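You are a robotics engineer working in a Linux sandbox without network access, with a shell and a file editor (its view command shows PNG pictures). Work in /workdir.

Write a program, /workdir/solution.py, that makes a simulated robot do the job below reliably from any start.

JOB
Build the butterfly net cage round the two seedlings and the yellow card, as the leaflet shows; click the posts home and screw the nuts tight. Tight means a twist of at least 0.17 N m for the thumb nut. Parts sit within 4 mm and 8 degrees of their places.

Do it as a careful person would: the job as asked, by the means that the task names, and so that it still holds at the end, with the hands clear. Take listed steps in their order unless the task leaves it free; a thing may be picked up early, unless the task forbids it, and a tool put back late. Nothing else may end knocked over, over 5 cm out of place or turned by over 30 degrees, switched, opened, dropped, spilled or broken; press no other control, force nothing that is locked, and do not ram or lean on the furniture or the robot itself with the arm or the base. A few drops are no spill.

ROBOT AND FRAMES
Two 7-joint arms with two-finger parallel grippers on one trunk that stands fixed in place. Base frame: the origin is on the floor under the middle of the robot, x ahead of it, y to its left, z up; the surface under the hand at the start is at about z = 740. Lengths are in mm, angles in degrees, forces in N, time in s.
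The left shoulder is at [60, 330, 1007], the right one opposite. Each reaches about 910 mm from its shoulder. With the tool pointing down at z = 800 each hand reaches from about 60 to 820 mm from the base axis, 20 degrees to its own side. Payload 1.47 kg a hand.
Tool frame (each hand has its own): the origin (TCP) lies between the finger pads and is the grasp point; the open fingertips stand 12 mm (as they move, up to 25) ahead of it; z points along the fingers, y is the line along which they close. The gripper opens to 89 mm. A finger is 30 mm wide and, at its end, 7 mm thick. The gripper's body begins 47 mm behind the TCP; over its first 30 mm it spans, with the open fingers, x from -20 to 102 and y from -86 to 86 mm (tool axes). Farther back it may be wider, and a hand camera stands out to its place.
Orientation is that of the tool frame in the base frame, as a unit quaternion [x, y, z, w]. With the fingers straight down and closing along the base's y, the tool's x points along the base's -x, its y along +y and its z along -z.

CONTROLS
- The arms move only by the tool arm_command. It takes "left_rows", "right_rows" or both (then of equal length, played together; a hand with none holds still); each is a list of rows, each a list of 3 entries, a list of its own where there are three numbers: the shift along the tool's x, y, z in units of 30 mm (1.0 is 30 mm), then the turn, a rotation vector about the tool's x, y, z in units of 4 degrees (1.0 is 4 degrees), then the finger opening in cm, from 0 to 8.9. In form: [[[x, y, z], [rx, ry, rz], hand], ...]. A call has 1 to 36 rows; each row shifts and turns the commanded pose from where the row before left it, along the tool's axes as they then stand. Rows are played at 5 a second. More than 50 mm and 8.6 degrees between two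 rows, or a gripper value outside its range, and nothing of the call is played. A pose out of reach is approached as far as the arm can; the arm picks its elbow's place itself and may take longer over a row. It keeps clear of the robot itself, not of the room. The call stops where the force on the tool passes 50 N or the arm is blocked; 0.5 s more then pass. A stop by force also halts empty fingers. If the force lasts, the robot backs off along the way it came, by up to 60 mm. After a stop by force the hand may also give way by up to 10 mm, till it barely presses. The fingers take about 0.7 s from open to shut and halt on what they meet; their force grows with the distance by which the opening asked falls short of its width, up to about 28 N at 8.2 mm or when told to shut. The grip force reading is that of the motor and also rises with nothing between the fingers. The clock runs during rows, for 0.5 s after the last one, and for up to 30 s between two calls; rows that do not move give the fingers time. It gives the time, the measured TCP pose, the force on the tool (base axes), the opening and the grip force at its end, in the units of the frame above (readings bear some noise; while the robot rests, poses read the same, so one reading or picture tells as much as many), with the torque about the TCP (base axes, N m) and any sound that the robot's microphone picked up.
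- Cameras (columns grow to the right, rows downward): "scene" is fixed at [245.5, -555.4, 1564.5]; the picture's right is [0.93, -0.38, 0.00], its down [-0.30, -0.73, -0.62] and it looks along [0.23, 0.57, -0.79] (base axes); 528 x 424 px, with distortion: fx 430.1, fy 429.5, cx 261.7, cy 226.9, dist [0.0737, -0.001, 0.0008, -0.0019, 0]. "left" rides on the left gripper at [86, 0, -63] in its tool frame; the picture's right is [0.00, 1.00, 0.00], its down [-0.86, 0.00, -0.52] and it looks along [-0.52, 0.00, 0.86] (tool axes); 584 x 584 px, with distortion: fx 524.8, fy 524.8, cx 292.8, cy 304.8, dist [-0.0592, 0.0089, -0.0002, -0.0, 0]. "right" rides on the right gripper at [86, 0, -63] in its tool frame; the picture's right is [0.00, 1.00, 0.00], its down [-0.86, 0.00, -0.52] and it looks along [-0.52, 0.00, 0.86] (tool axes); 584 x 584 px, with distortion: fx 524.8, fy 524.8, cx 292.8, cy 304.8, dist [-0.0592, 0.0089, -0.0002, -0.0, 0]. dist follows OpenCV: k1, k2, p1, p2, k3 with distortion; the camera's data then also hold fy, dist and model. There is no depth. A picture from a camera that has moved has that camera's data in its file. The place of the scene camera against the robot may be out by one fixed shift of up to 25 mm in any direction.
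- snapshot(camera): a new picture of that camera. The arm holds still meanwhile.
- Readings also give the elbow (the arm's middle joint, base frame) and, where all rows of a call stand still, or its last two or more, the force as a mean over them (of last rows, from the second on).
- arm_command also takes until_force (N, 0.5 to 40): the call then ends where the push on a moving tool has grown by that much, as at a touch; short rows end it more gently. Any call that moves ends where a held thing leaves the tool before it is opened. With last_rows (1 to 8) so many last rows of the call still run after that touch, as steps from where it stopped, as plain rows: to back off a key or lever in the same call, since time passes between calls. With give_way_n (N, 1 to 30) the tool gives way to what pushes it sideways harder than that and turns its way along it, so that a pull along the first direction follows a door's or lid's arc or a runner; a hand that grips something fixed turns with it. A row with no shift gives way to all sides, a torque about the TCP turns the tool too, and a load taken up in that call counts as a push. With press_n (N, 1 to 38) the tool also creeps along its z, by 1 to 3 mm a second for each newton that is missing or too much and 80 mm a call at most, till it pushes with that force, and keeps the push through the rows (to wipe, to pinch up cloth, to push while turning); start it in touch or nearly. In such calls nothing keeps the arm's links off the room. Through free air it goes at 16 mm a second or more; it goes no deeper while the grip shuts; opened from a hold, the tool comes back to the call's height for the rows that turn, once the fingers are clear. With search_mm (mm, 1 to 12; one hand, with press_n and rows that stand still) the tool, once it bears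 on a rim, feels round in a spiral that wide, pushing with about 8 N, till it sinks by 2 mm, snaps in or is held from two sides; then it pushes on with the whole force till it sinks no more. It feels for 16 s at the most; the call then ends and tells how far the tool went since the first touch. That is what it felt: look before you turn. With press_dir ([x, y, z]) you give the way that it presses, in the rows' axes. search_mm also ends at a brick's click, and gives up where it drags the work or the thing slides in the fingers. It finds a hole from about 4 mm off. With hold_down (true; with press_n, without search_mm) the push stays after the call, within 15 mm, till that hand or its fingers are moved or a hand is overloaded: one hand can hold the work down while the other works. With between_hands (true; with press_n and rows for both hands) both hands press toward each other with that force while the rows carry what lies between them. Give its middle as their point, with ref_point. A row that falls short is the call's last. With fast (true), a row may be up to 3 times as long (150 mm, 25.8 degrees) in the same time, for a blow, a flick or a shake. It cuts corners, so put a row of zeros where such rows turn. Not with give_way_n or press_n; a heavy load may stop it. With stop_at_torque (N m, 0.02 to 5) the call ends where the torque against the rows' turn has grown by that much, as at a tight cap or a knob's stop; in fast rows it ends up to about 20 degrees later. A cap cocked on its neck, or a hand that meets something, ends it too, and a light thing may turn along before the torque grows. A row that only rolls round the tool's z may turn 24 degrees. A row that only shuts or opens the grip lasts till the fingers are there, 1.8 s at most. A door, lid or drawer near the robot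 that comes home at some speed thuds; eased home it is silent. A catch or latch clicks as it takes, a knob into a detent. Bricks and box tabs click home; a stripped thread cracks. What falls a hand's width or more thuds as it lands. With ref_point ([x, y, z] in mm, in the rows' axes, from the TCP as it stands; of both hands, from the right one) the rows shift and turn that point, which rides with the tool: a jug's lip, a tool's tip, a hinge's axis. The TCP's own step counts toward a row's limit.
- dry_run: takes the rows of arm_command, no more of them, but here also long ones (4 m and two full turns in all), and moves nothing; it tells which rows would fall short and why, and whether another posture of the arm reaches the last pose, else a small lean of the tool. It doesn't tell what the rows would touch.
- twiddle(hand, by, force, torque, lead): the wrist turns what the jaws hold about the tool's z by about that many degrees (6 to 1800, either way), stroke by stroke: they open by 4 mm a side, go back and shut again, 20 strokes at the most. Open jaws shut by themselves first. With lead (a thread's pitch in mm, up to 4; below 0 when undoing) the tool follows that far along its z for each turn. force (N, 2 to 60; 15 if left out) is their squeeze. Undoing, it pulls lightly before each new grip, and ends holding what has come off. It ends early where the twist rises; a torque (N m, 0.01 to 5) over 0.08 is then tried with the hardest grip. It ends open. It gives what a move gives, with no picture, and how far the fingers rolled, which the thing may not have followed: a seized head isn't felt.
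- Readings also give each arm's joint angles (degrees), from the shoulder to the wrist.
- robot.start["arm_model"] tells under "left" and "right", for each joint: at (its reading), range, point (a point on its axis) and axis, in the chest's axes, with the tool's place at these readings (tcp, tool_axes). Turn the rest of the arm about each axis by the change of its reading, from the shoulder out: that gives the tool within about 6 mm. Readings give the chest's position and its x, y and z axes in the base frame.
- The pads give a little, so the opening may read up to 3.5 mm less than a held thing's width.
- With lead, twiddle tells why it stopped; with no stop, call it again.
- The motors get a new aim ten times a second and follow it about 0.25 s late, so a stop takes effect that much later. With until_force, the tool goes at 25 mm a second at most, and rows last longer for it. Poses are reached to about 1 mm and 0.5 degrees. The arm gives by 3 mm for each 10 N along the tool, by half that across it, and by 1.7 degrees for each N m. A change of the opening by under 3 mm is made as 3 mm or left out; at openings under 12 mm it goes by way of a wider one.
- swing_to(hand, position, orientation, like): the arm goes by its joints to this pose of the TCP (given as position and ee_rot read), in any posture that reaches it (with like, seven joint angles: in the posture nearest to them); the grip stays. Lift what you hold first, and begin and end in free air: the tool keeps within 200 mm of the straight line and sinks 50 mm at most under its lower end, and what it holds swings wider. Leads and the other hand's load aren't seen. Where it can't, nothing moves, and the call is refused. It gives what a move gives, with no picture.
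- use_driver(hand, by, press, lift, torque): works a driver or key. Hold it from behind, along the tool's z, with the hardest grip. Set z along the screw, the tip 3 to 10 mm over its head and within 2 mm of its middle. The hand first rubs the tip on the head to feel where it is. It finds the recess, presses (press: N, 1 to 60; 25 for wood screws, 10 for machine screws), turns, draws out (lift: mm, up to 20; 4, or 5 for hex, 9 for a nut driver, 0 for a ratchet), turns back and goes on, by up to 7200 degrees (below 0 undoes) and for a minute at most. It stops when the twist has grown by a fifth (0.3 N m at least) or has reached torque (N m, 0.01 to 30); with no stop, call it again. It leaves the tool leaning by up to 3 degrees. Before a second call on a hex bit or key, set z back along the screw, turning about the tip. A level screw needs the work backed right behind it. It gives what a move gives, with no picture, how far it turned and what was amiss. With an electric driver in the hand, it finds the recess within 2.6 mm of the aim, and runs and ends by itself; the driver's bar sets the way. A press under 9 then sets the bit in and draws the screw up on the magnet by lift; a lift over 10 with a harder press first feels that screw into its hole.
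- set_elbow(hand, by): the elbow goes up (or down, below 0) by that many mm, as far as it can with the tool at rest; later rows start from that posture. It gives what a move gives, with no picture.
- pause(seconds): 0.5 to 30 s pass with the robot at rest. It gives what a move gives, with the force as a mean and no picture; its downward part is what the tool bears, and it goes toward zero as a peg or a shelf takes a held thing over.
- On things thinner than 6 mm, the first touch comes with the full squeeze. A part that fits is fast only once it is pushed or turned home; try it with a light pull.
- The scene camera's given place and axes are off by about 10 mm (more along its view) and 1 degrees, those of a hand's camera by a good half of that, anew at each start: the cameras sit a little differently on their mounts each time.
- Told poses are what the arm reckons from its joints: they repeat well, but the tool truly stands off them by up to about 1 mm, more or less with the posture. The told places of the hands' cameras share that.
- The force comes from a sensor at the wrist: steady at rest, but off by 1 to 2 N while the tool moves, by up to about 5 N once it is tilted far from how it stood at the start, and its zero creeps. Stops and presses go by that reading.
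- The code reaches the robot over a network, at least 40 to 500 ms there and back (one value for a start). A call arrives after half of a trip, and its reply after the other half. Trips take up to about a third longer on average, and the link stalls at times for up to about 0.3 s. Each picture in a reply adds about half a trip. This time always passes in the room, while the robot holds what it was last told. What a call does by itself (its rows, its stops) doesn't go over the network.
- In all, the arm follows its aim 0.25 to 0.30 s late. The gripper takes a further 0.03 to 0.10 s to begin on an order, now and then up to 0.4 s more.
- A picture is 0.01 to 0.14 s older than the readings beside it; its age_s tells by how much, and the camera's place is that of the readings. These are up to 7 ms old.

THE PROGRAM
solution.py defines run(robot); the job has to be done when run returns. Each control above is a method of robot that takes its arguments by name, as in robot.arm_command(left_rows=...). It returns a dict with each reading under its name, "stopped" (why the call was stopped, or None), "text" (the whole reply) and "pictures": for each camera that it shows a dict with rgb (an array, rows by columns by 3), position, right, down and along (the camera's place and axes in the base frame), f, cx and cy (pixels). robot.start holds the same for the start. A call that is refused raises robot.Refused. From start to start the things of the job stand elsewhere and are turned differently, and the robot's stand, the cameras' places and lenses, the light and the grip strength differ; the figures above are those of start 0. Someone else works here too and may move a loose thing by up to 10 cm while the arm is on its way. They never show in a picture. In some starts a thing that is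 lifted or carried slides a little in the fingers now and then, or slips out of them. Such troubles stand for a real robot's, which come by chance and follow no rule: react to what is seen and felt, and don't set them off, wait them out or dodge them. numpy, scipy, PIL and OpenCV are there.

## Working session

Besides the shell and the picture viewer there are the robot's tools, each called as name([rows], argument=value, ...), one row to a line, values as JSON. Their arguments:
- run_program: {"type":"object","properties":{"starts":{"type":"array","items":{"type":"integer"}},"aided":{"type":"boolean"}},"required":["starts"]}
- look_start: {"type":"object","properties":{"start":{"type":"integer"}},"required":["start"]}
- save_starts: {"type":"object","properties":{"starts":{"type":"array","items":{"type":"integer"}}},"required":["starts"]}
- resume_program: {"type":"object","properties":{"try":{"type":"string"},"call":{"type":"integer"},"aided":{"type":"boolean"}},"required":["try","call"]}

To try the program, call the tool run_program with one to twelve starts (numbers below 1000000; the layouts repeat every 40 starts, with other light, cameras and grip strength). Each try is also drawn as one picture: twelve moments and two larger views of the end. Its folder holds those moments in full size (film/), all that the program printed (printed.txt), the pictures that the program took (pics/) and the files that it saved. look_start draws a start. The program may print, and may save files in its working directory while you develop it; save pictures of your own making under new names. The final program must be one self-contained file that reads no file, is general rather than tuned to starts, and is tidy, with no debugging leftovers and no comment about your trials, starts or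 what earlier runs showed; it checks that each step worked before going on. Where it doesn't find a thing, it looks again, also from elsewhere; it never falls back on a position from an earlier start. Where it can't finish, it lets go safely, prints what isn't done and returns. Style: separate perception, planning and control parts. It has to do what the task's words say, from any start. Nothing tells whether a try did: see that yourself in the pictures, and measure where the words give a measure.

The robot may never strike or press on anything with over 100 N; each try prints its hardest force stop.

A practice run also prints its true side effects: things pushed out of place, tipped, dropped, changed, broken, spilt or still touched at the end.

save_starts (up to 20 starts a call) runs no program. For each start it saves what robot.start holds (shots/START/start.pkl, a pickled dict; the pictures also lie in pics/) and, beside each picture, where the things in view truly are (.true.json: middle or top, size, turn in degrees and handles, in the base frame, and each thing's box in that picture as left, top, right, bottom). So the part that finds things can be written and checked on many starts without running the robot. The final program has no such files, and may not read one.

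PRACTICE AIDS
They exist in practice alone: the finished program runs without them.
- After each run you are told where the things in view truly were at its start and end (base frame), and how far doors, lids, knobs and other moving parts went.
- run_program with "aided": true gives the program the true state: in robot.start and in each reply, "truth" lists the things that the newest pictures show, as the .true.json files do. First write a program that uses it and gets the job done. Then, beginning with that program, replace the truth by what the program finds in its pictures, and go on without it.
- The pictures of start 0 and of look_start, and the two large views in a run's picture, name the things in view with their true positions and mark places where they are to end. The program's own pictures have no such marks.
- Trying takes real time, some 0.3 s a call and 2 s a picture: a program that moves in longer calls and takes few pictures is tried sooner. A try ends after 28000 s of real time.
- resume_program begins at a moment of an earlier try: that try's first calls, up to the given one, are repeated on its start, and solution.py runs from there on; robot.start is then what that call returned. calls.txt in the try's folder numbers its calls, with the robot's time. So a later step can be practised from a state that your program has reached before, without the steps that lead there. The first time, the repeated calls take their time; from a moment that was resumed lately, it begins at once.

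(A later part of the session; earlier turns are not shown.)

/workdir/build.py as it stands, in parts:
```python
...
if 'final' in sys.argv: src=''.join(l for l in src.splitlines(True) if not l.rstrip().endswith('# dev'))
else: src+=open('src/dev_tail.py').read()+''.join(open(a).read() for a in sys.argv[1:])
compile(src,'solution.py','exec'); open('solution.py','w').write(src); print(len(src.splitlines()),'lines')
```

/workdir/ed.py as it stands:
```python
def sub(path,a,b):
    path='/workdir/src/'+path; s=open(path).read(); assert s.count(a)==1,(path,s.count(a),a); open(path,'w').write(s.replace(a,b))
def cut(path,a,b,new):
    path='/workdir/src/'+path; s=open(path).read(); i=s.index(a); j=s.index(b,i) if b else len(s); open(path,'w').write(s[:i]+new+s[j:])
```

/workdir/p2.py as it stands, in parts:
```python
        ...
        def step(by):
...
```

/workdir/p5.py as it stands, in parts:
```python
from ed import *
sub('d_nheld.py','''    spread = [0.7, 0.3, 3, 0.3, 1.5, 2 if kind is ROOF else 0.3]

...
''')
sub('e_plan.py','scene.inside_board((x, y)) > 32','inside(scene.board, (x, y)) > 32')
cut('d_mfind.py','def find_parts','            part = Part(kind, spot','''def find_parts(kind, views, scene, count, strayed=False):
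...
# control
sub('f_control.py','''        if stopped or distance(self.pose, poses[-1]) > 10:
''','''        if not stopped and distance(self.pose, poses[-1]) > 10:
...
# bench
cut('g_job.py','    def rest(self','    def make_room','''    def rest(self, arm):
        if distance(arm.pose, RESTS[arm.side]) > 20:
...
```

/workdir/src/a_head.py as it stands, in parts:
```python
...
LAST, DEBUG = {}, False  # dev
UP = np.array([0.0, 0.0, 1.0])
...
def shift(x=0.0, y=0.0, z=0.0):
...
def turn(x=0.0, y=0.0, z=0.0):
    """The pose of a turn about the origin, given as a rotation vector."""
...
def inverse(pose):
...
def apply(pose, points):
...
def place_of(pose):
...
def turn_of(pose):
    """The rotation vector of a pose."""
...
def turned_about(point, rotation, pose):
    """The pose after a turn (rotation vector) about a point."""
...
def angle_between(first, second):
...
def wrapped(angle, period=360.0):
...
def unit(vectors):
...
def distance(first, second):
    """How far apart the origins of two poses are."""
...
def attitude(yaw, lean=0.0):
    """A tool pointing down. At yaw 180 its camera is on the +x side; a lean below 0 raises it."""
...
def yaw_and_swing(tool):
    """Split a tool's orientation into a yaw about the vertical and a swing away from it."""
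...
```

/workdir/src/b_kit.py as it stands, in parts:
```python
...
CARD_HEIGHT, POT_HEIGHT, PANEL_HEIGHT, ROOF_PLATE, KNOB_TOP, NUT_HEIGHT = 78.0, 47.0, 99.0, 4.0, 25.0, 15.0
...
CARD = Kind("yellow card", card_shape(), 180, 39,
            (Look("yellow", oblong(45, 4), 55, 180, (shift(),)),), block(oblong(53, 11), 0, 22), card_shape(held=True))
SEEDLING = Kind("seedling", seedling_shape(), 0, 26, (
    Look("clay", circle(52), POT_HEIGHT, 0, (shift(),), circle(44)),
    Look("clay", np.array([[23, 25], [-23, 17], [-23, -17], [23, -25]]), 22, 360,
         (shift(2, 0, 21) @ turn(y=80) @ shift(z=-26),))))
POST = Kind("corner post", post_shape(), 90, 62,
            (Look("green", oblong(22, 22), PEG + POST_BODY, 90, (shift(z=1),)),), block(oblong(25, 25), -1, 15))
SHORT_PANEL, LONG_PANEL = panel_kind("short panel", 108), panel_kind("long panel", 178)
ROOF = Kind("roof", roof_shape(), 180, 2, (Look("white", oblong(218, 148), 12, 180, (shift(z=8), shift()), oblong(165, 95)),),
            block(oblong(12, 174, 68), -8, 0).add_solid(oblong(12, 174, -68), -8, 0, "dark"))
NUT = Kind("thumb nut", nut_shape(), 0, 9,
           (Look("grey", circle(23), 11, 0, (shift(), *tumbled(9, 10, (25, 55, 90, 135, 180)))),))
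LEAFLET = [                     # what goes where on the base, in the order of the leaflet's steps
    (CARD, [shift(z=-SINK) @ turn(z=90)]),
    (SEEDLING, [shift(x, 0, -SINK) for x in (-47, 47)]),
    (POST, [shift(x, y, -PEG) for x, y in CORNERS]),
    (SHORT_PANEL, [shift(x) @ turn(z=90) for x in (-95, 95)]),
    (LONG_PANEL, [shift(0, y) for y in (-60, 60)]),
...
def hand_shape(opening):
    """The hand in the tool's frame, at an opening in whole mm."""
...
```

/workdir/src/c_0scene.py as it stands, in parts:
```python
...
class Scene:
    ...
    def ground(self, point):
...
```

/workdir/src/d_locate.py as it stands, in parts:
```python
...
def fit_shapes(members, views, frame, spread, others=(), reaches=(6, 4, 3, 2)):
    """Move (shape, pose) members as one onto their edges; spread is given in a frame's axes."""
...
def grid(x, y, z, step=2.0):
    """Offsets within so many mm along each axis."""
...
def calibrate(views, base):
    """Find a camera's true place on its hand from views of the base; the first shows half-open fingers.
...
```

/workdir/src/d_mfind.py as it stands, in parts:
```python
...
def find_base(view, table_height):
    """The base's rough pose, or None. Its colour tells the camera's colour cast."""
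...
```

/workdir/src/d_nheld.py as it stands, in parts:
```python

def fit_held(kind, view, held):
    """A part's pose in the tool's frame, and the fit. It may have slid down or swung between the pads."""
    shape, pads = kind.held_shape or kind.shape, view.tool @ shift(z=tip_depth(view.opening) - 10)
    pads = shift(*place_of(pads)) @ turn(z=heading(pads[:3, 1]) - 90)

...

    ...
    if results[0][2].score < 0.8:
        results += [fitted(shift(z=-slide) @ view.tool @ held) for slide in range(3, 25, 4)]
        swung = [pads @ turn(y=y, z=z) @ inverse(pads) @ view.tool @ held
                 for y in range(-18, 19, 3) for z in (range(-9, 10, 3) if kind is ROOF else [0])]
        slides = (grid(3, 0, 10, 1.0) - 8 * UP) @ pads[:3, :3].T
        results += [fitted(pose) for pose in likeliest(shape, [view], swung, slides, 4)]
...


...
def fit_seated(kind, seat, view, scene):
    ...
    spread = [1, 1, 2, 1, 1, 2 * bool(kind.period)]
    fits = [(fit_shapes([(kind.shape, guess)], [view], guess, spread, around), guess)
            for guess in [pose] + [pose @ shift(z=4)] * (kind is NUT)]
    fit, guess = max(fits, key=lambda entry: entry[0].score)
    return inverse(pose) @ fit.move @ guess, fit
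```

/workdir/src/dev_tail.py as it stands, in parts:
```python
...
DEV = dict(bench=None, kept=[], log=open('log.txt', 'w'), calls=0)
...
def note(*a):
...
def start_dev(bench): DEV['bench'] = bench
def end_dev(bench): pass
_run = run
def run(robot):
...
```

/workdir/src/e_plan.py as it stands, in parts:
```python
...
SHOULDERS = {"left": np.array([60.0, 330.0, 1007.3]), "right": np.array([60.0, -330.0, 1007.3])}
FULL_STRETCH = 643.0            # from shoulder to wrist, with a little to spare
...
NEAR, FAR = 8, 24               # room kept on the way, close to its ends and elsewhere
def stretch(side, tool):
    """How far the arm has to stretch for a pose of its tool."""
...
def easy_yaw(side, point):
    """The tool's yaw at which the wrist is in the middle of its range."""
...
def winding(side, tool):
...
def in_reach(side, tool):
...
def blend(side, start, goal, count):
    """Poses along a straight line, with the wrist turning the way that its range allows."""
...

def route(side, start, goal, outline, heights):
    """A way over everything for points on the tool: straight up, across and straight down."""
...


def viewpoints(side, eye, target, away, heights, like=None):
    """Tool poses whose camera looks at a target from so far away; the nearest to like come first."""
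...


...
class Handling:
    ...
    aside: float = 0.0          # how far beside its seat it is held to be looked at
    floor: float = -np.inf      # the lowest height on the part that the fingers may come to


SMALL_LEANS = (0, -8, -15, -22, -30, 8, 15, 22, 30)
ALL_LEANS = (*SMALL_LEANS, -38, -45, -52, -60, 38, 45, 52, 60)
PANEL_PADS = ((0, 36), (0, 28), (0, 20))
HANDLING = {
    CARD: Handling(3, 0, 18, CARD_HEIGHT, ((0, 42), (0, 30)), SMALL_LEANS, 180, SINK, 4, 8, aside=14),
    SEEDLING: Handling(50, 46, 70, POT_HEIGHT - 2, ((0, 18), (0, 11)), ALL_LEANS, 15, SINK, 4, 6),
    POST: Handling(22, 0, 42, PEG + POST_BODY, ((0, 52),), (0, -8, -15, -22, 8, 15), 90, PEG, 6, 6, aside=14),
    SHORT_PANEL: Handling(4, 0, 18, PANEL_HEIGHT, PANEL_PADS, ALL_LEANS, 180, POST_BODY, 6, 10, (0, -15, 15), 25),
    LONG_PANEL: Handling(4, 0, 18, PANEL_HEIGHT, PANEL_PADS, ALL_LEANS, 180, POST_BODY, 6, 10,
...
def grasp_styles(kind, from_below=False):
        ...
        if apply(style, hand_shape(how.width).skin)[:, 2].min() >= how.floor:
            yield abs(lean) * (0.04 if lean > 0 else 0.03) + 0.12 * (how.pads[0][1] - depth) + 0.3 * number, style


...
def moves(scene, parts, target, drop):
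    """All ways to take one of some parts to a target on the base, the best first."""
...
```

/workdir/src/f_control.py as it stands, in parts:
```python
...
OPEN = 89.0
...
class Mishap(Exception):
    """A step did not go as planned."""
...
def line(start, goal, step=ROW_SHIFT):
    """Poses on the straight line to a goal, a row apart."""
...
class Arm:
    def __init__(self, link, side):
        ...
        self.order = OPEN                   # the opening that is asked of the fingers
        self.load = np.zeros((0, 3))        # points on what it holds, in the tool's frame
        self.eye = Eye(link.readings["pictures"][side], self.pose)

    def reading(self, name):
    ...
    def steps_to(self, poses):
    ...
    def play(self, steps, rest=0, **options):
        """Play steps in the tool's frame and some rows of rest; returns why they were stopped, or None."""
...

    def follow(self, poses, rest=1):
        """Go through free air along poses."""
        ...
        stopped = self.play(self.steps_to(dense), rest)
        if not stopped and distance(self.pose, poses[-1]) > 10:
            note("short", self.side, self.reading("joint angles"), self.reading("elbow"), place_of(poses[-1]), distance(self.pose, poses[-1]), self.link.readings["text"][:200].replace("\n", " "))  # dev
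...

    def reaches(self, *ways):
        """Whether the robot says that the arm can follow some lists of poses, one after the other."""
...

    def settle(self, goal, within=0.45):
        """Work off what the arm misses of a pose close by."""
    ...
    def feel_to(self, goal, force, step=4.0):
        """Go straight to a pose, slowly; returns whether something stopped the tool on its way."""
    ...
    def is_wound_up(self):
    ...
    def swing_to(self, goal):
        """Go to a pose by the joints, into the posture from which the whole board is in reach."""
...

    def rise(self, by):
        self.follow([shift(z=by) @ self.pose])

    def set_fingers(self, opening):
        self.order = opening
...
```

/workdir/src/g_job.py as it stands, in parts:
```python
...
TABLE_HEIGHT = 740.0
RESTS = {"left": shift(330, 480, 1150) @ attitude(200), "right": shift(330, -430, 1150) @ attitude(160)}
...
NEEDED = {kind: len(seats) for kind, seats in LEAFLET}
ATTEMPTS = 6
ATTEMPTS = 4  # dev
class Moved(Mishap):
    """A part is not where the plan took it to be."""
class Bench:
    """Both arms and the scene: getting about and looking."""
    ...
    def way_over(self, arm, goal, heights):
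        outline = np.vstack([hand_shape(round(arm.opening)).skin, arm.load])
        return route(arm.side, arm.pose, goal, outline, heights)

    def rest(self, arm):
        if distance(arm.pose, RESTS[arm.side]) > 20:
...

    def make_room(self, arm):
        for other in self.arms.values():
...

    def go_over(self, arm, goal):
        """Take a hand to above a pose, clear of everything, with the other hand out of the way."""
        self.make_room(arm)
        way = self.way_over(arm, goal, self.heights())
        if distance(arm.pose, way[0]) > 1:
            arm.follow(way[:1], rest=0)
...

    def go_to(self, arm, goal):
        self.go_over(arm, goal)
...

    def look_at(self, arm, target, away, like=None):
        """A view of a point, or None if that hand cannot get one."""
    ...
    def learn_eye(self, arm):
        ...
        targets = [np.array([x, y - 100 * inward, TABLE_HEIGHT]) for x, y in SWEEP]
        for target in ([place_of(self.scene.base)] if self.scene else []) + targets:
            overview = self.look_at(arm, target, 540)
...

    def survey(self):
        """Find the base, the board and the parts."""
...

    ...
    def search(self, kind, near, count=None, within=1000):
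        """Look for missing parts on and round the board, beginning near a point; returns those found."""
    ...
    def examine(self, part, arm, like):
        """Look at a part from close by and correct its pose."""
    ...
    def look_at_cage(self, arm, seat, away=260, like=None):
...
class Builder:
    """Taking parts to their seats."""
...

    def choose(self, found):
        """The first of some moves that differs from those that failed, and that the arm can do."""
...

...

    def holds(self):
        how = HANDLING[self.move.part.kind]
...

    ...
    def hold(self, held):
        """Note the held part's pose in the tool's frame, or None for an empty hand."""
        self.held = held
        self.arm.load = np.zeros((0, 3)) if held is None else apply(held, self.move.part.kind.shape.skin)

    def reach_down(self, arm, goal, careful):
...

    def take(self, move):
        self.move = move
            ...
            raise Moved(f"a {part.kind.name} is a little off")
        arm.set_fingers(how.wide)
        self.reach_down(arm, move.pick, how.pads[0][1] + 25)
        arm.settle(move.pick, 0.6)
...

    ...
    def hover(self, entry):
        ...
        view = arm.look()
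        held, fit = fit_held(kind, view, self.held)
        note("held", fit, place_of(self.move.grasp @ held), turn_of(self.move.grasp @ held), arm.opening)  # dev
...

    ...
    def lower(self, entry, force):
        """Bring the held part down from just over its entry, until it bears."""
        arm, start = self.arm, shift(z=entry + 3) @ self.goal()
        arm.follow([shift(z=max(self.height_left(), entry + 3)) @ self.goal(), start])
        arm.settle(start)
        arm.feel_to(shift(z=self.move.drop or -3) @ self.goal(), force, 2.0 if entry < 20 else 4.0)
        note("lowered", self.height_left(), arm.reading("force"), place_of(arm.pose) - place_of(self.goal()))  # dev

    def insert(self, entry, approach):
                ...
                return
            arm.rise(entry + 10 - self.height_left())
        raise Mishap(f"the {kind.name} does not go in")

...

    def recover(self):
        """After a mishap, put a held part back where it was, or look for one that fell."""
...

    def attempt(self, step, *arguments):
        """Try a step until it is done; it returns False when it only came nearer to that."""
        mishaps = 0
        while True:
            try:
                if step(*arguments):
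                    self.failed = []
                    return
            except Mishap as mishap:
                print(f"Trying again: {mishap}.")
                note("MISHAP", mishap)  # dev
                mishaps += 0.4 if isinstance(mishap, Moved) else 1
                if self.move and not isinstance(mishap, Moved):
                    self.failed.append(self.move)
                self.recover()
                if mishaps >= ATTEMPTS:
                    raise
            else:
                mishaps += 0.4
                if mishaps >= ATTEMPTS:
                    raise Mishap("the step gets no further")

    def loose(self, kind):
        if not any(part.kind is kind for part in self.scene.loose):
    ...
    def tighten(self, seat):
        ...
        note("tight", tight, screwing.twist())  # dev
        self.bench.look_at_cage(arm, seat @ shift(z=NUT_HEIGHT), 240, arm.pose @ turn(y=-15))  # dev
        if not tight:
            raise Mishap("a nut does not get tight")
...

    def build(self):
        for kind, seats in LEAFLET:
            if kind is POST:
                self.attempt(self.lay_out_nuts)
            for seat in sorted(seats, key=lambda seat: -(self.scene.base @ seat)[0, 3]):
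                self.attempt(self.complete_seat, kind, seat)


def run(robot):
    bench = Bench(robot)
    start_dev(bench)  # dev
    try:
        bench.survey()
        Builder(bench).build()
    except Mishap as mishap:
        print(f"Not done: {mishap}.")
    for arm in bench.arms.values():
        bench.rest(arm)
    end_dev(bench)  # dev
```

View /workdir/v.png

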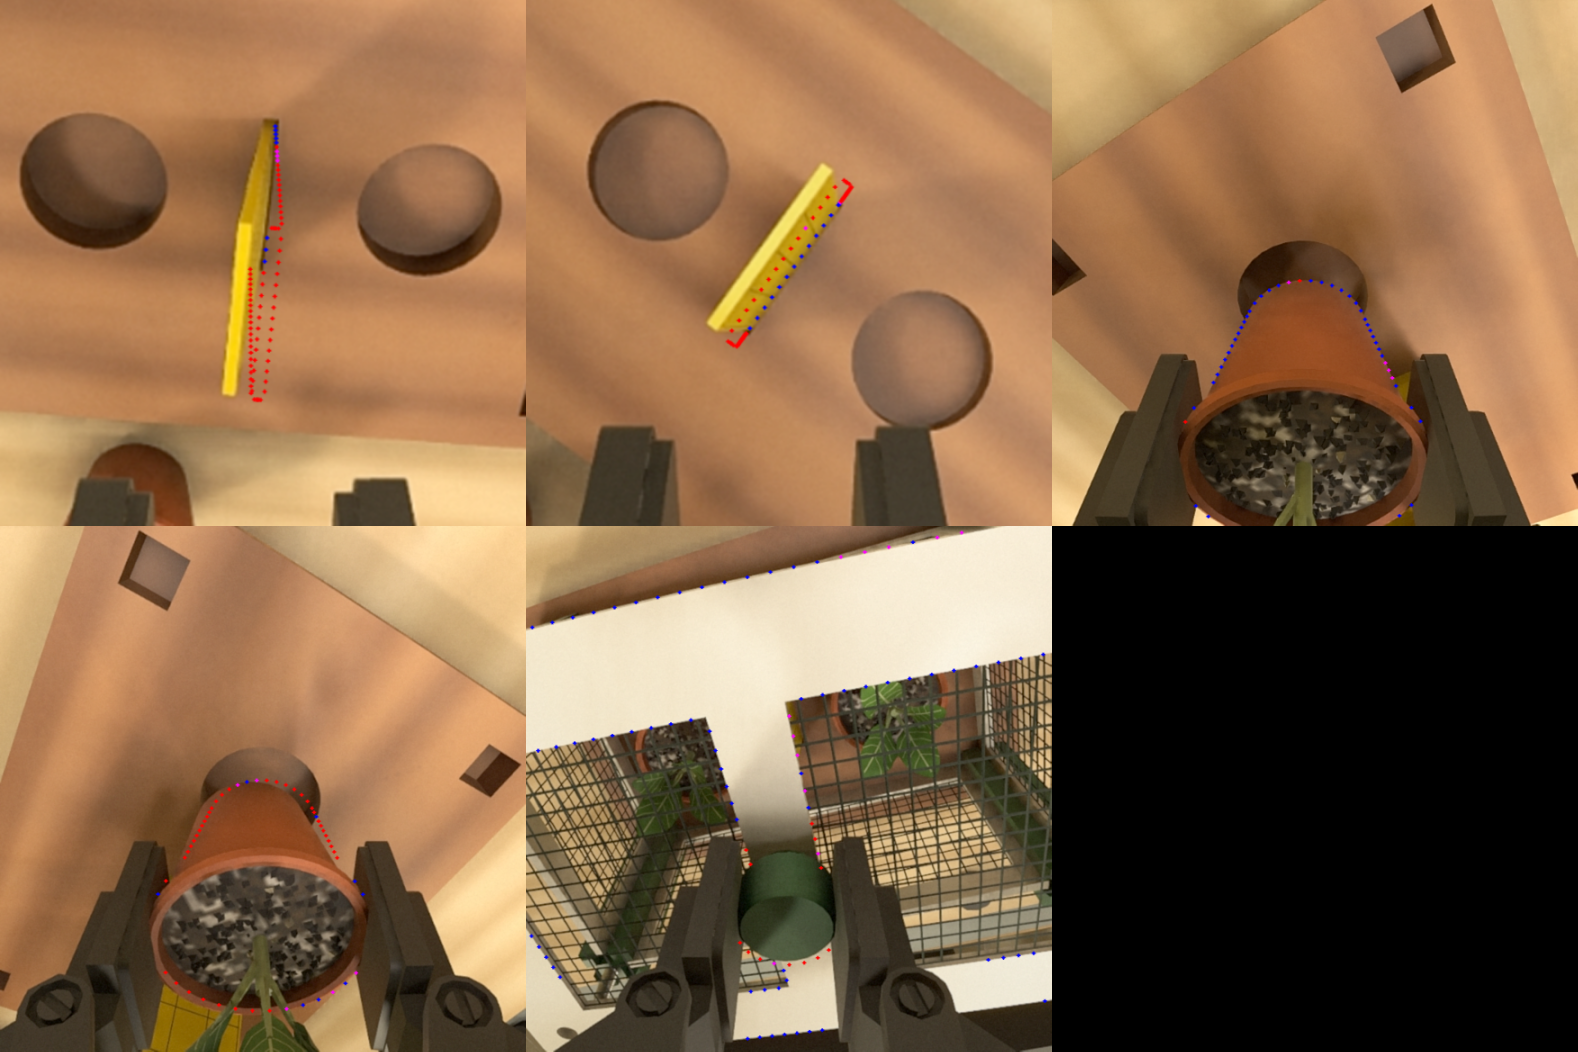

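```bash
cd /workdir; python3 - <<'E'
from ed import *
# --- perception
cut('d_nheld.py','def fit_held','    shape, pads','''def fit_held(kind, view, held, slack):
    """A part's pose in the tool's frame, and the fit. It may have swung, or slid down by up to slack."""
''')
sub('d_nheld.py','for slide in range(3, 25, 4)]','for slide in np.arange(3, slack + 2, 4)]')
sub('d_nheld.py','slides = (grid(3, 0, 10, 1.0) - 8 * UP) @ pads[:3, :3].T','slides = (grid(3, 0, slack / 2 + 2, 1.0) - slack / 2 * UP) @ pads[:3, :3].T')
sub('d_nheld.py','''    fits = [(fit_shapes([(kind.shape, guess)], [view], guess, spread, around), guess)
            for guess in [pose] + [pose @ shift(z=4)] * (kind is NUT)]
''','''    plays = {NUT: [shift(z=4)], CARD: [turned_about(9 * UP, (by, 0, 0), shift()) for by in (-6, -3, 3, 6)]}
    fits = [(fit_shapes([(kind.shape, guess)], [view], guess, spread, around), guess)
            for guess in (pose @ play for play in [shift(), *plays.get(kind, [])])]
''')
# --- planning
cut('e_plan.py','def route(','def viewpoints','''def route(side, start, goal, outline, heights, slack=0.0):
    """A way over everything for points on the tool: straight up, then across to above the goal.

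    Across, it runs higher by the slack, and nearer to the shoulder where that is out of reach.
    """
    swivel = abs(winding(side, goal) - winding(side, start)) + np.linalg.norm(turn_of(inverse(start) @ goal))
    poses = blend(side, start, goal, int(max(distance(start, goal) / 25, swivel / 8)) + 1)
    for _ in range(3):
        needs = []
        for pose in poses:
            points = apply(pose, outline)
            away = min(np.abs(points - apply(end, outline))[:, :2].max() for end in (start, goal))
            lack = heights.lack(points, NEAR) + 10 if away < 40 else heights.lack(points, FAR) + 22
            needs.append(pose[2, 3] + lack + slack)
        needs[0], needs[-1] = max(needs[0], start[2, 3]), max(needs[-1], goal[2, 3])
        levels = np.minimum(np.maximum.accumulate(needs), np.maximum.accumulate(needs[::-1])[::-1])
        for pose, z in zip(poses, levels):
            pose[2, 3] = z
            inward = unit(SHOULDERS[side][:2] - pose[:2, 3])
            pose[:2, 3] += inward * max(0, stretch(side, pose) - FULL_STRETCH) * 1.1
    return [shift(z=max(0.0, heights.lack(apply(start, outline), NEAR) + 10)) @ start, *poses]


''')
sub('e_plan.py','''    floor: float = -np.inf      # the lowest height on the part that the fingers may come to
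''','''    floor: float = -np.inf      # the lowest height on the part that the fingers may come to

    @property
    def depth(self):
        """How deep the part goes between the fingers, and so how far it could slide down in them."""
        return self.pads[0][1]
''')
sub('e_plan.py','0.12 * (how.pads[0][1] - depth)','0.12 * (how.depth - depth)')
# --- control
sub('f_control.py','''        self.load = np.zeros((0, 3))        # points on what it holds, in the tool's frame
''','''        self.load = np.zeros((0, 3))        # points on what it holds, in the tool's frame
        self.slack = 0.0                    # how far that could slide down in the fingers
''')
# --- job
sub('g_job.py','return route(arm.side, arm.pose, goal, outline, heights)','return route(arm.side, arm.pose, goal, outline, heights, arm.slack)')
cut('g_job.py','    def rest(self, arm):','    def make_room','''    def travel(self, arm, goal):
        """Take a hand to above a pose, clear of everything."""
        lifted, *way = self.way_over(arm, goal, self.heights())
        if distance(arm.pose, lifted) > 1:
            arm.follow([lifted], rest=0)
        arm.follow(way, rest=0)

    def rest(self, arm, unwind=False):
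        if distance(arm.pose, RESTS[arm.side]) > 20:
            self.travel(arm, RESTS[arm.side])
        if (unwind or arm.is_wound_up()) and not len(arm.load):
            arm.swing_to(RESTS[arm.side])
            note("swung", arm.side, arm.reading("joint angles"))  # dev

''')
cut('g_job.py','    def go_over(self','    def go_to','''    def go_over(self, arm, goal):
        self.make_room(arm)
        self.travel(arm, goal)

''')
cut('g_job.py','        for target in ([place_of(self.scene.base)]','    def survey','''        for number, target in enumerate(([place_of(self.scene.base)] if self.scene else []) + targets):
            overview = self.look_at(arm, target, 540)
            base = overview and find_base(overview, TABLE_HEIGHT)
            if base is None:
                continue
            middle, views = place_of(base), []
            for away, by, lean, opening in ((430, 0, -31, OPEN), (280, 0, -31, 45), (280, 35, -15, 0)):
                arm.set_fingers(opening)
                yaw = easy_yaw(arm.side, middle) + inward * (by + wrapped(20 * number, 100))
                views.append(self.look_at(arm, middle, away, attitude(yaw, lean)))
            arm.set_fingers(OPEN)
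            if all(views):
                mount, base, agrees = calibrate([views[1], views[0], views[2]], base)
                note("calibrated", arm.side, LAST["shares"], place_of(base), place_of(inverse(arm.eye.told_mount) @ mount))  # dev
                if agrees:
                    arm.eye.mount, self.scene = mount, Scene(base)
                    return [overview, *views]
        raise Mishap(f"the {arm.side} camera does not find the base")

''')
cut('g_job.py','    def choose(self, found):','    def holds(self)','''    def can_do(self, move, heights):
        """Whether the robot says that the arm can fetch a part and bring it to its target."""
        arm, goal = self.bench.arms[move.side], self.scene.base @ move.target @ move.grasp
        self.bench.make_room(arm)
        if arm.is_wound_up():
            self.bench.rest(arm)
        outline = np.vstack([hand_shape(30).skin, apply(inverse(move.grasp), move.part.kind.shape.skin)])
        there = self.bench.way_over(arm, move.pick, heights)
        onward = route(move.side, move.pick, goal, outline, heights, HANDLING[move.part.kind].depth)
        return arm.reaches([*there, move.pick], [*onward, shift(z=move.drop) @ goal])

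    def choose(self, found):
        """The first of some moves that the arm can do; those like one that failed come last."""
        def is_like(move, others):
            return any(move.side == other.side and move.part is other.part
                       and np.linalg.norm(turn_of(inverse(move.grasp) @ other.grasp)) < 10 for other in others)

        heights, turned_down, put_off = self.bench.heights(), [], []
        for move in found:
            if is_like(move, self.failed):
                put_off.append(move)
            elif len(turned_down) < 25 and not is_like(move, turned_down):
                if self.can_do(move, heights):
                    return move
                turned_down.append(move)
        return next((move for move in put_off[:10] if self.can_do(move, heights)), None)

''')
sub('g_job.py','''        self.held = held
        self.arm.load = np.zeros((0, 3)) if held is None else apply(held, self.move.part.kind.shape.skin)
''','''        self.held, arm, kind = held, self.arm, self.move.part.kind
        arm.load, arm.slack = (np.zeros((0, 3)), 0) if held is None else (apply(held, kind.shape.skin), HANDLING[kind].depth)
''')
cut('g_job.py','    def take(self, move):','        arm.set_fingers(how.wide)','''    def confirm(self, move):
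        """Look at a move's part from close by; returns the move as it is then to be made."""
        part, before = move.part, move.part.pose
        note("take", part.kind.name, move.side, round(move.cost, 1), place_of(move.pick), yaw_and_swing(move.pick))  # dev
        self.bench.examine(part, self.bench.arms[move.side], move.pick)
        if angle_between(before[:3, 2], part.pose[:3, 2]) < 12:
            found = moves(self.scene, [part], move.target, max(HANDLING[part.kind].drop, move.drop + 1))
            move = self.choose([other for other in found if other.side == move.side and other.cost < move.cost + 1.5])
            if move:
                return move
        raise Moved(f"a {part.kind.name} has to be taken in another way")

    def take(self, move):
        self.move = move = self.confirm(move)
        arm, part, how = self.arm, move.part, HANDLING[move.part.kind]
''')
sub('g_job.py','how.pads[0][1] + 25','how.depth + 25')
sub('g_job.py','fit_held(kind, view, self.held)','fit_held(kind, view, self.held, arm.slack)')
cut('g_job.py','        arm, start = self.arm, shift(z=entry + 3)','        note("lowered", self.height_left(), arm.reading','''        arm, start = self.arm, shift(z=entry + 3) @ self.goal()
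        arm.follow([shift(z=max(self.height_left(), entry + 3)) @ self.goal()], within=40)
        if not arm.feel_to(start, force, 5.0) or distance(arm.pose, start) < 3:
            arm.settle(start)
        arm.feel_to(shift(z=self.move.drop or -3) @ self.goal(), force, 2.0 if entry < 20 else 4.0)
''')
sub('g_job.py','''            arm.rise(entry + 10 - self.height_left())
''','')
sub('f_control.py','''    def rise(self, by):
        self.follow([shift(z=by) @ self.pose])

''','')
cut('f_control.py','    def follow(self','    def reaches','''    def follow(self, poses, rest=1, within=10.0):
        """Go through free air along poses."""
        dense = [pose for before, after in zip([self.pose, *poses], poses) for pose in line(before, after)]
        stopped = self.play(self.steps_to(dense), rest)
        if stopped or distance(self.pose, poses[-1]) > within:
            note("short", self.side, self.reading("joint angles"), self.reading("elbow"), place_of(poses[-1]), distance(self.pose, poses[-1]))  # dev
            raise Mishap(f"the {self.side} arm did not get there: {stopped or 'out of reach'}")

''')
cut('g_job.py','    def attempt(self','    def loose(self','''    def attempt(self, step, *arguments):
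        """Try a step until it is done; it returns False when it only came nearer to that."""
        self.failed, effort = [], 0.0
        while effort < ATTEMPTS:
            try:
                if step(*arguments):
                    return
                effort += 0.4
            except Moved as mishap:
                print(f"Planning again: {mishap}.")
                note("MOVED", mishap)  # dev
                effort += 0.4
            except Mishap as mishap:
                print(f"Trying again: {mishap}.")
                note("MISHAP", mishap)  # dev
                effort += 1
                self.failed += [self.move] * bool(self.move)
                self.recover()
        raise Mishap("a step does not succeed")

''')
cut('g_job.py','    def recover(self):','    def attempt','''    def put_back(self):
        """Put the held part back where it was, or look for it if it fell."""
        part = self.move.part
        if self.holds():
            self.move = replace(self.move, target=inverse(self.scene.base) @ part.pose @ self.move.rock, drop=0.0)
            try:
                return self.set_down()
            except Mishap as mishap:
                print(f"Putting it back failed: {mishap}.")
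                note("PUT BACK FAILED", mishap)  # dev
        where = place_of(self.arm.pose @ self.held)
        if self.holds():
            self.arm.feel_to(shift(z=self.scene.ground(where) - where[2]) @ self.arm.pose, 4, 5.0)
        self.let_go()
        self.bench.search(part.kind, where)

    def recover(self):
        """After a mishap, get both hands empty and clear of the work."""
        try:
            if self.held is not None:
                self.put_back()
            for arm in self.bench.arms.values():
                if arm.order == 0 and arm.opening > 2:
                    arm.set_fingers(arm.opening + 15)
                self.bench.rest(arm, unwind=True)
        except Mishap as mishap:
            print(f"Getting clear failed: {mishap}.")
            note("RECOVER FAILED", mishap)  # dev

''')
cut('g_job.py','    def build(self):',None,'''    def build(self):
        for kind, seats in LEAFLET:
            if kind is POST:
                self.attempt(self.lay_out_nuts)
            for seat in sorted(seats, key=lambda seat: -(self.scene.base @ seat)[0, 3]):
                self.attempt(self.complete_seat, kind, seat)
                yield kind


def run(robot):
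    bench, left_to_do = Bench(robot), dict(NEEDED)
    start_dev(bench)  # dev
    try:
        bench.survey()
        for kind in Builder(bench).build():
            left_to_do[kind] -= 1
    except Mishap as mishap:
        print(f"Giving up: {mishap}.")
    for arm in bench.arms.values():
        try:
            bench.rest(arm)
        except Mishap as mishap:
            print(f"Not at rest: {mishap}.")
    undone = [f"{count} x {kind.name}" for kind, count in left_to_do.items() if count]
    print(f"Not done: {', '.join(undone)}." if undone else "The cage is built.")
''')
sub('g_job.py','''        self.bench.look_at_cage(arm, seat @ shift(z=NUT_HEIGHT), 240, arm.pose @ turn(y=-15))  # dev
''','')
E
python3 build.py; grep -n "fit_held(" *.py src/*.py | grep -v solution | head; cat sm.py; sed -n 1,40p t12.py; cat ts.py | head -40
```

```text
2070 lines
p2.py:189:        held, fit = fit_held(kind, view, self.held)
p4.py:14:cut('d_nheld.py','def fit_held','def search_cage','''def fit_held(kind, view, held):
t13.py:5:        v=k['view']; kind=k['kind']; h,f=fit_held(kind,v,k['held']); d=apply(v.tool@h,[0,0,0])-apply(v.tool@k['held'],[0,0,0]); t=turn_of(h@inverse(k['held']))
t22.py:4:    v=k['view']; kind=k['kind']; h,f=fit_held(kind,v,k['held']); print(place_of(h)-place_of(k['held']),turn_of(h@inverse(k['held'])),f.share,f.weakest,f.matched)
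src/d_nheld.py:3:def fit_held(kind, view, held, slack):
src/g_job.py:315:        held, fit = fit_held(kind, view, self.held, arm.slack)
# one line per part: what happened
import sys,glob,re
for d in [x for a in sys.argv[1:] for x in sorted(glob.glob('runs/'+a+'*'))]:
    print('==',d[5:]); cur=''
    for l in open(d+'/log.txt'):
        w=l.split()
        if len(w)<3: print(l.rstrip()[:150]); continue
        k=w[2]; vec=[re.sub(r'\s+',' ',x).strip() for x in re.findall(r'\[([^\]]*)\]',l)]
        if k=='take':
            if cur: print(cur)
            m=re.match(r'.*take (.*) (left|right) (\S+) ',l); sw=[float(x) for x in vec[1].split()]
            cur='%s %s %s c%s l%.0f:'%(w[0],m[1].split()[-1],m[2][0].upper(),m[3][:-1],(sw[0]**2+sw[1]**2)**.5)
        elif k=='held':
            p=[float(x) for x in vec[1].split()]; t=[float(x) for x in vec[2].split()]
            if max(map(abs,p))>2 or max(map(abs,t))>2 or float(vec[0].split()[0])<.5: cur+=' held(%s|%s|%s)'%(vec[0].split()[0],vec[1],vec[2])
        elif k in('lowered','searched','pushed','pressed'): cur+=' %s%.1f'%(k[:2],float(w[3]))
        elif k=='cage':
            p=[float(x) for x in vec[1].split()]
            if float(vec[0].split()[0])<.6 or max(map(abs,p))>2.5: cur+=' cage%s(%s|%s)'%('far' if 'far' in l else '',vec[0],vec[1])
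        elif k=='seated':
            p=[float(x) for x in vec[1].split()]
            if float(vec[0].split()[0])<.7 or max(map(abs,p[:2]))>2 or abs(p[2])>(5 if 'nut' in l else 2): cur+=' seat(%s|%s)'%(vec[0],vec[1])
        elif k=='MISHAP': cur+=' !!'+' '.join(w[3:])[:70]
        elif k=='reply' and ('thud' in l or 'crack' in l): cur+=' THUD' if 'thud' in l else ' CRACK'
        elif k in('tight','screwed','tighten'): cur+=' '+k+'('+re.sub(r'\s+',' ',' '.join(w[3:]))[:60]+')'
    print(cur)
from ts import *
ns=[int(a) for a in sys.argv[1:]] or range(40)
for n in ns:
    S=truth_scene(n); t0=time.time(); out=[]
    for kind,seats in LEAFLET:
        for seat in sorted(seats,key=lambda s:-(S.base@s)[0,3]):
            P=[p for p in S.loose if p.kind is kind]
            if not P: continue
            t1=time.time(); M=moves(S,P,seat,HANDLING[kind].drop)
            if M:
                m=M[0]; T=S.base@m.target@m.grasp; y,sw=yaw_and_swing(T)
                out.append('%s%s %.1f l%.0f%s'%(kind.name.split()[-1][:2],m.side[0].upper(),m.cost,np.linalg.norm(sw),' d%.0f'%m.drop if m.drop else '')); S.loose.remove(m.part)
            else: out.append(kind.name.split()[-1][:2]+' NONE'); S.loose.remove(P[0])
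            S.built.append((kind,seat))
    for seat in LEAFLET[-1][1]:
        p=stroke_plans(S,seat); out.append('s%s%d l%.0f'%(p[0][0][0].upper(),p[0][2],np.linalg.norm(yaw_and_swing(p[0][1])[1])) if p else 'sNONE')
    print(n,S.base[:2,3],round(time.time()-t0),'s',' | '.join(out),flush=True)
# true scenes of the 40 layouts (development only)
from pl import *
import json,time
def things(n):
    T={}
    for f in glob.glob('shots/%d/pics/*.true.json'%n):
        j=json.load(open(f)); j=j['things'] if isinstance(j,dict) else j
        for t in j: T[(t['name'],tuple(t['centre']))]=t
    return list(T.values())
def truth_scene(n):
    T=things(n); c=np.array([t for t in T if 'card' in t['name']][0]['centre'])+[25,365,0]; c[2]=768
    R=turn(z=90); S=Scene(shift(*c)@R); S.board=level(oblong(350,860,c[0]-20,c[1]),750)
    def add(kind,x,y,z=750):
        p=Part(kind,shift(c[0]+x,c[1]+y,z)@R); S.loose.append(p); S.holders.append((kind.holder,p.pose))
    add(CARD,-25,-365)
    for k in range(4): add(POST,-135,-170-65*k,751)
    for x in (-50,5): add(SHORT_PANEL,x,-235)
    for x in (60,115): add(LONG_PANEL,x,-270)
    add(ROOF,65,275,758)
    for t in T:
        for key,kind,h in (('seed',SEEDLING,44),('nut',NUT,7.5)):
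            if key in t['name']:
                S.loose.append(Part(kind,shift(*t['centre'])@turn(z=t['yaw'])@turn(y=t['tilt'])@shift(z=-h)))
    return S
```

```bash
cd /workdir; python3 - <<'E'
from ed import *
sub('f_control.py','def follow(self, poses, rest=1, within=10.0):','def follow(self, poses, rest=1):')
sub('f_control.py','poses[-1]) > within:','poses[-1]) > 10:')
sub('g_job.py','''        arm.follow([shift(z=max(self.height_left(), entry + 3)) @ self.goal()], within=40)
''','''        above = [shift(z=z) @ start for z in np.arange(self.height_left() - entry - 3, 0, -4)]
        arm.follow([next((pose for pose in above if in_reach(arm.side, pose)), start)])
''')
sub('g_job.py','''                if arm.order == 0 and arm.opening > 2:
                    arm.set_fingers(arm.opening + 15)
''','''                if arm.opening > arm.order + 1.5:
                    arm.set_fingers(min(arm.opening + 15, OPEN))
''')
sub('dev_tail.py',"def end_dev(bench): pass\n","")
E
sed -i "s/elif k=='MISHAP'/elif k in ('MISHAP','MOVED','PUT','RECOVER')/" sm.py
sed -i "s/fit_held(kind,v,k\['held'\])/fit_held(kind,v,k['held'],HANDLING[kind].depth)/" t13.py
cat > x_shallow.py <<'E'
_rd = Builder.reach_down
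def _take(self, move):
    self.move = move = self.confirm(move)
    arm, part, how = self.arm, move.part, HANDLING[move.part.kind]
    DEV['n'] = DEV.get('n', 0) + 1
    up = {CARD: 30, POST: (40, 15, 28, 8)[DEV['n'] % 4], SHORT_PANEL: (25, 12)[DEV['n'] % 2], LONG_PANEL: (22, 10)[DEV['n'] % 2], SEEDLING: (9, 5)[DEV['n'] % 2], ROOF: 8, NUT: 0}[part.kind]
    pick = shift(z=up) @ move.pick
    arm.set_fingers(how.wide)
    self.reach_down(arm, pick, how.depth + 25)
    arm.settle(pick, 0.6)
    arm.set_fingers(how.squeeze)
    note("gripped", up, arm.opening)
    self.check_hold()
    self.hold(inverse(move.grasp))
    self.scene.loose.remove(part)
Builder.take = _take
LEAFLET.pop()
E
python3 build.py x_shallow.py
```

```text
2087 lines
```

run_program(starts=[41,90], aided=true)

```text
start 41: the program ran to its end; ended at 936 s after 551 calls; force stops 1, the hardest at 50 N; side effects: none; picture: runs/027_start41/film.png
truly, at the start (base frame, mm): yellow pest card middle [639.0, -235.0, 789.0], turned -90.0 degrees; cauliflower seedling middle [589.0, 320.0, 794.0], turned -90.0 degrees; cauliflower seedling middle [589.0, 410.0, 794.0], turned -50.0 degrees; long net panel middle [779.0, -140.0, 799.0], turned -90.0 degrees; long net panel middle [724.0, -140.0, 799.0], turned -90.0 degrees; short net panel middle [669.0, -105.0, 799.0], turned -90.0 degrees; short net panel middle [614.0, -105.0, 799.0], turned -90.0 degrees; net roof middle [729.0, 405.0, 771.0], turned -90.0 degrees; corner post middle [529.0, -40.0, 814.0], turned -90.0 degrees; corner post middle [529.0, -105.0, 814.0], turned -90.0 degrees; corner post middle [529.0, -170.0, 814.0], turned -90.0 degrees; corner post middle [529.0, -235.0, 814.0], turned -90.0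 degrees; thumb nut middle [513.0, 444.0, 757.0], turned -8.0 degrees; thumb nut middle [459.0, 513.0, 750.0], turned 51.0 degrees; thumb nut middle [456.0, 188.0, 747.0], turned -133.0 degrees; cage board middle [644.0, 130.0, 756.0], turned -90.0 degrees
truly, at the end (base frame, mm): cauliflower seedling middle [659.0, 85.0, 799.0], turned -155.0 degrees; cauliflower seedling middle [660.0, 181.0, 799.0], turned -37.0 degrees; long net panel middle [600.0, 133.0, 817.0], turned -90.0 degrees; long net panel middle [720.0, 133.0, 817.0], turned -91.0 degrees; short net panel middle [660.0, 228.0, 817.0], turned 0.0 degrees; short net panel middle [659.0, 39.0, 817.0], turned 0.0 degrees; net roof middle [660.0, 133.0, 881.0], turned -90.0 degrees; corner post middle [720.0, 37.0, 820.0], turned -90.0 degrees; corner post middle [720.0, 227.0, 820.0], turned 0.0 degrees; corner post middle [600.0, 228.0, 820.0], turned 0.0 degrees; corner post middle [600.0, 38.0, 820.0], turned -90.0 degrees; thumb nut middle [516.0, 443.0, 757.0], turned -8.0 degrees; thumb nut middle [503.0, 51.0, 757.0], turned -26.0 degrees; thumb nut middle [596.0, 497.0, 757.0], turned 8.0 degrees; thumb nut middle [456.0, 188.0, 747.0], turned -133.0 degrees
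Trying again: the right arm did not get there: out of reach.
Not done: 4 x thumb nut.

start 90: the program ran to its end; ended at 932 s after 530 calls; force stops 0; side effects: none; picture: runs/027_start90/film.png
truly, at the start (base frame, mm): yellow pest card middle [639.0, -335.0, 789.0], turned -90.0 degrees; cauliflower seedling middle [596.0, 201.0, 794.0], turned 76.0 degrees; cauliflower seedling middle [596.0, 504.0, 764.0], turned -41.0 degrees; long net panel middle [779.0, -240.0, 799.0], turned -90.0 degrees; long net panel middle [724.0, -240.0, 799.0], turned -90.0 degrees; short net panel middle [669.0, -205.0, 799.0], turned -90.0 degrees; short net panel middle [614.0, -205.0, 799.0], turned -90.0 degrees; net roof middle [729.0, 305.0, 771.0], turned -90.0 degrees; corner post middle [529.0, -140.0, 814.0], turned -90.0 degrees; corner post middle [529.0, -205.0, 814.0], turned -90.0 degrees; corner post middle [529.0, -270.0, 814.0], turned -90.0 degrees; corner post middle [529.0, -335.0, 814.0], turned -90.0 degrees; thumb nut middle [529.0, 312.0, 757.0], turned 118.0 degrees; thumb nut middle [776.0, 165.0, 757.0], turned -21.0 degrees; thumb nut middle [603.0, 355.0, 757.0], turned -174.0 degrees; thumb nut middle [471.0, 65.0, 757.0], turned 34.0 degrees
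truly, at the end (base frame, mm): yellow pest card middle [664.0, 32.0, 794.0], turned -1.0 degrees; cauliflower seedling middle [663.0, -19.0, 799.0], turned 15.0 degrees; cauliflower seedling middle [665.0, 76.0, 799.0], turned -17.0 degrees; long net panel middle [604.0, 29.0, 817.0], turned -91.0 degrees; long net panel middle [723.0, 29.0, 817.0], turned -91.0 degrees; short net panel middle [662.0, -66.0, 817.0], turned 180.0 degrees; short net panel middle [664.0, 124.0, 817.0], turned 0.0 degrees; net roof middle [664.0, 29.0, 881.0], turned -90.0 degrees; corner post middle [724.0, 123.0, 820.0], turned 0.0 degrees; corner post middle [723.0, -67.0, 820.0], turned 179.0 degrees; corner post middle [604.0, 125.0, 820.0], turned -91.0 degrees; corner post middle [603.0, -65.0, 820.0], turned -91.0 degrees; thumb nut middle [528.0, 312.0, 757.0], turned 118.0 degrees; thumb nut middle [775.0, 165.0, 757.0], turned -21.0 degrees; thumb nut middle [602.0, 355.0, 757.0], turned -174.0 degrees; thumb nut middle [469.0, 66.0, 757.0], turned 34.0 degrees
Trying again: the left arm did not get there: stopped in row 29 (left hand): the held thing left the tool; the commanded pose is now the measured one.
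Not done: 4 x thumb nut.
```

```bash
cd /workdir; python3 sm.py 027 | cut -c1-330; grep -h "short \(left\|right\)\|reply" runs/027_*/log.txt | grep -v snap | cut -c1-220
```

```text
== 027_start41
#73 card R c1.3 l30: held(0.80|0.8 0.1 -27.4|0. -0.5 -0.) lo3.7 pr3.8
#104 seedling L c0.1 l0: held(0.74|-0.7 0.1 -10.4|0. -0.4 0.) lo0.2
#128 seedling L c-0.2 l0: held(0.73|0.4 -0.4 -4.9|-0.1 -0.2 -0.) lo0.6 seat(0.60 0.33/17|-0. 0. 0.9)
#156 nut L c1.1 l32: lo0.2
#187 post L c-0.0 l0: held(1.00|0. -0.5 -14.6|-0.1 0. -0.) lo1.4 pu-10.3
#223 post L c0.4 l15: held(0.85|-1. -0.6 -29.3|-0.3 0.5 -0.) lo0.4 pu-1.3
#251 post L c0.4 l0: held(1.00|0.3 0.4 -6.5|0.1 -0.1 0.) lo2.9 pu-11.4
#287 post R c0.2 l0: held(0.92|-2.9 0.1 -44.9|0. 1.5 -0.) lo6.1 se-4.6 pu-7.0
#332 panel L c1.4 l8: held(0.97|-0.7 -0. -10.8|-0.1 -0.1 -0.1) lo15.9
#359 panel L c2.0 l30: held(0.94|0.6 -0. -20.6|-0. -0.1 -0.) lo14.7
#391 panel L c5.0 l45: held(1.00|1.4 0.1 -8.|-0. -0.9 -0.) lo13.5
#425 panel R c3.4 l30: !!the right arm did not get there: out of reach held(0.93|0.1 0.6 -20.4|-0. -0.2 -0.4) lo24.2 se14.1 lo13.2 held(0.90|-0.1 0.4 -20.3|-0. -0.1 -0.3) lo24.2 se9.8 lo9.0 pr8.3
#475 panel R c2.2 l30: held(0.97|-0. -0.1 -6.6|0. -0.4 0.) cage(0.83 0.71/86|-3.8 -0.5 -0.2) lo100.4 se21.2 lo9.7 pr3.6
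#518 roof L c0.0 l0: held(0.89|0. 0.4 -8.1|0.3 -0.1 0.2) lo2.2
== 027_start90
#73 card R c0.7 l8: held(1.00|-0.6 -0.1 -31.1|-0. 0.4 0.) lo-1.8
#109 seedling L c0.1 l8: held(0.81|0.2 -0.1 -9.|-0. -0.1 0.) lo0.4
#137 seedling L c1.4 l35: !!the left arm did not get there: stopped in row 29 (left hand): the hel
#169 seedling L c1.5 l59: held(0.37|-8.8 -0. 0.5|-0. 8.8 -0.) lo3.6 pr3.3
#202 seedling L c0.1 l0: held(0.77|-0.4 -0. -4.|0. 0. -0.) lo0.3
#241 post L c0.2 l8: held(1.00|-0.2 2.1 -30.2|0.1 0. 0.) lo7.1 se-2.0 pu-3.1
#276 post R c0.5 l8: held(0.89|-0. -0.1 -6.9|-0.1 0. -0.) lo1.1 pu-0.3
#310 post R c0.6 l15: held(0.94|-1.1 -2.1 -41.3|-1.1 0.5 0.) lo-1.0 pu-22.7
#341 post R c0.2 l0: held(1.00|-0.5 0. -13.2|0.1 0.2 -0.) lo1.5 pu-12.4
#374 panel L c2.1 l38: held(0.88|0.6 0.1 -16.5|-0. 0.2 -0.) lo14.6
#400 panel R c1.5 l0: held(0.94|0.4 -0. -10.8|-0. 0.2 0.) lo13.5
#431 panel R c3.2 l38: held(0.89|-0.2 -0.1 -21.2|-0.1 0.1 0.) lo-0.3
#466 panel R c3.1 l22: held(0.95|-1.1 0. -8.6|0.1 0.5 0.) lo0.8
#506 roof L c0.2 l0: held(0.84|-0.1 0.1 -8.2|0.3 0. 0.1) lo1.5
#317 t513    reply arm_command None stopped in row 2 (right hand): it sank and bears again, or is held from two sides; the commanded pose is now the measured one
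#441 t735 short right [175.6 -67.8 -92.4  57.4 -52.6  75.2 -37.2] [ 335.1 -298.  1115.9] [ 604.5  155.7 1017.8] 58.92
#453 t758    reply arm_command None stopped in row 2 (right hand): it sank and bears again, or is held from two sides; the commanded pose is now the measured one
#467 t779    reply arm_command None stopped in row 2 (right hand): it sank and bears again, or is held from two sides; the commanded pose is now the measured one
#155 t242    reply arm_command None stopped in row 29 (left hand): the held thing left the tool; the commanded pose is now the measured one
#155 t242 short left [ -16.    37.4   59.1  124.6   61.     0.2 -108.3] [ 264.1  342.2 1224.2] [502.1 -46.6 825.5] 1.78
```

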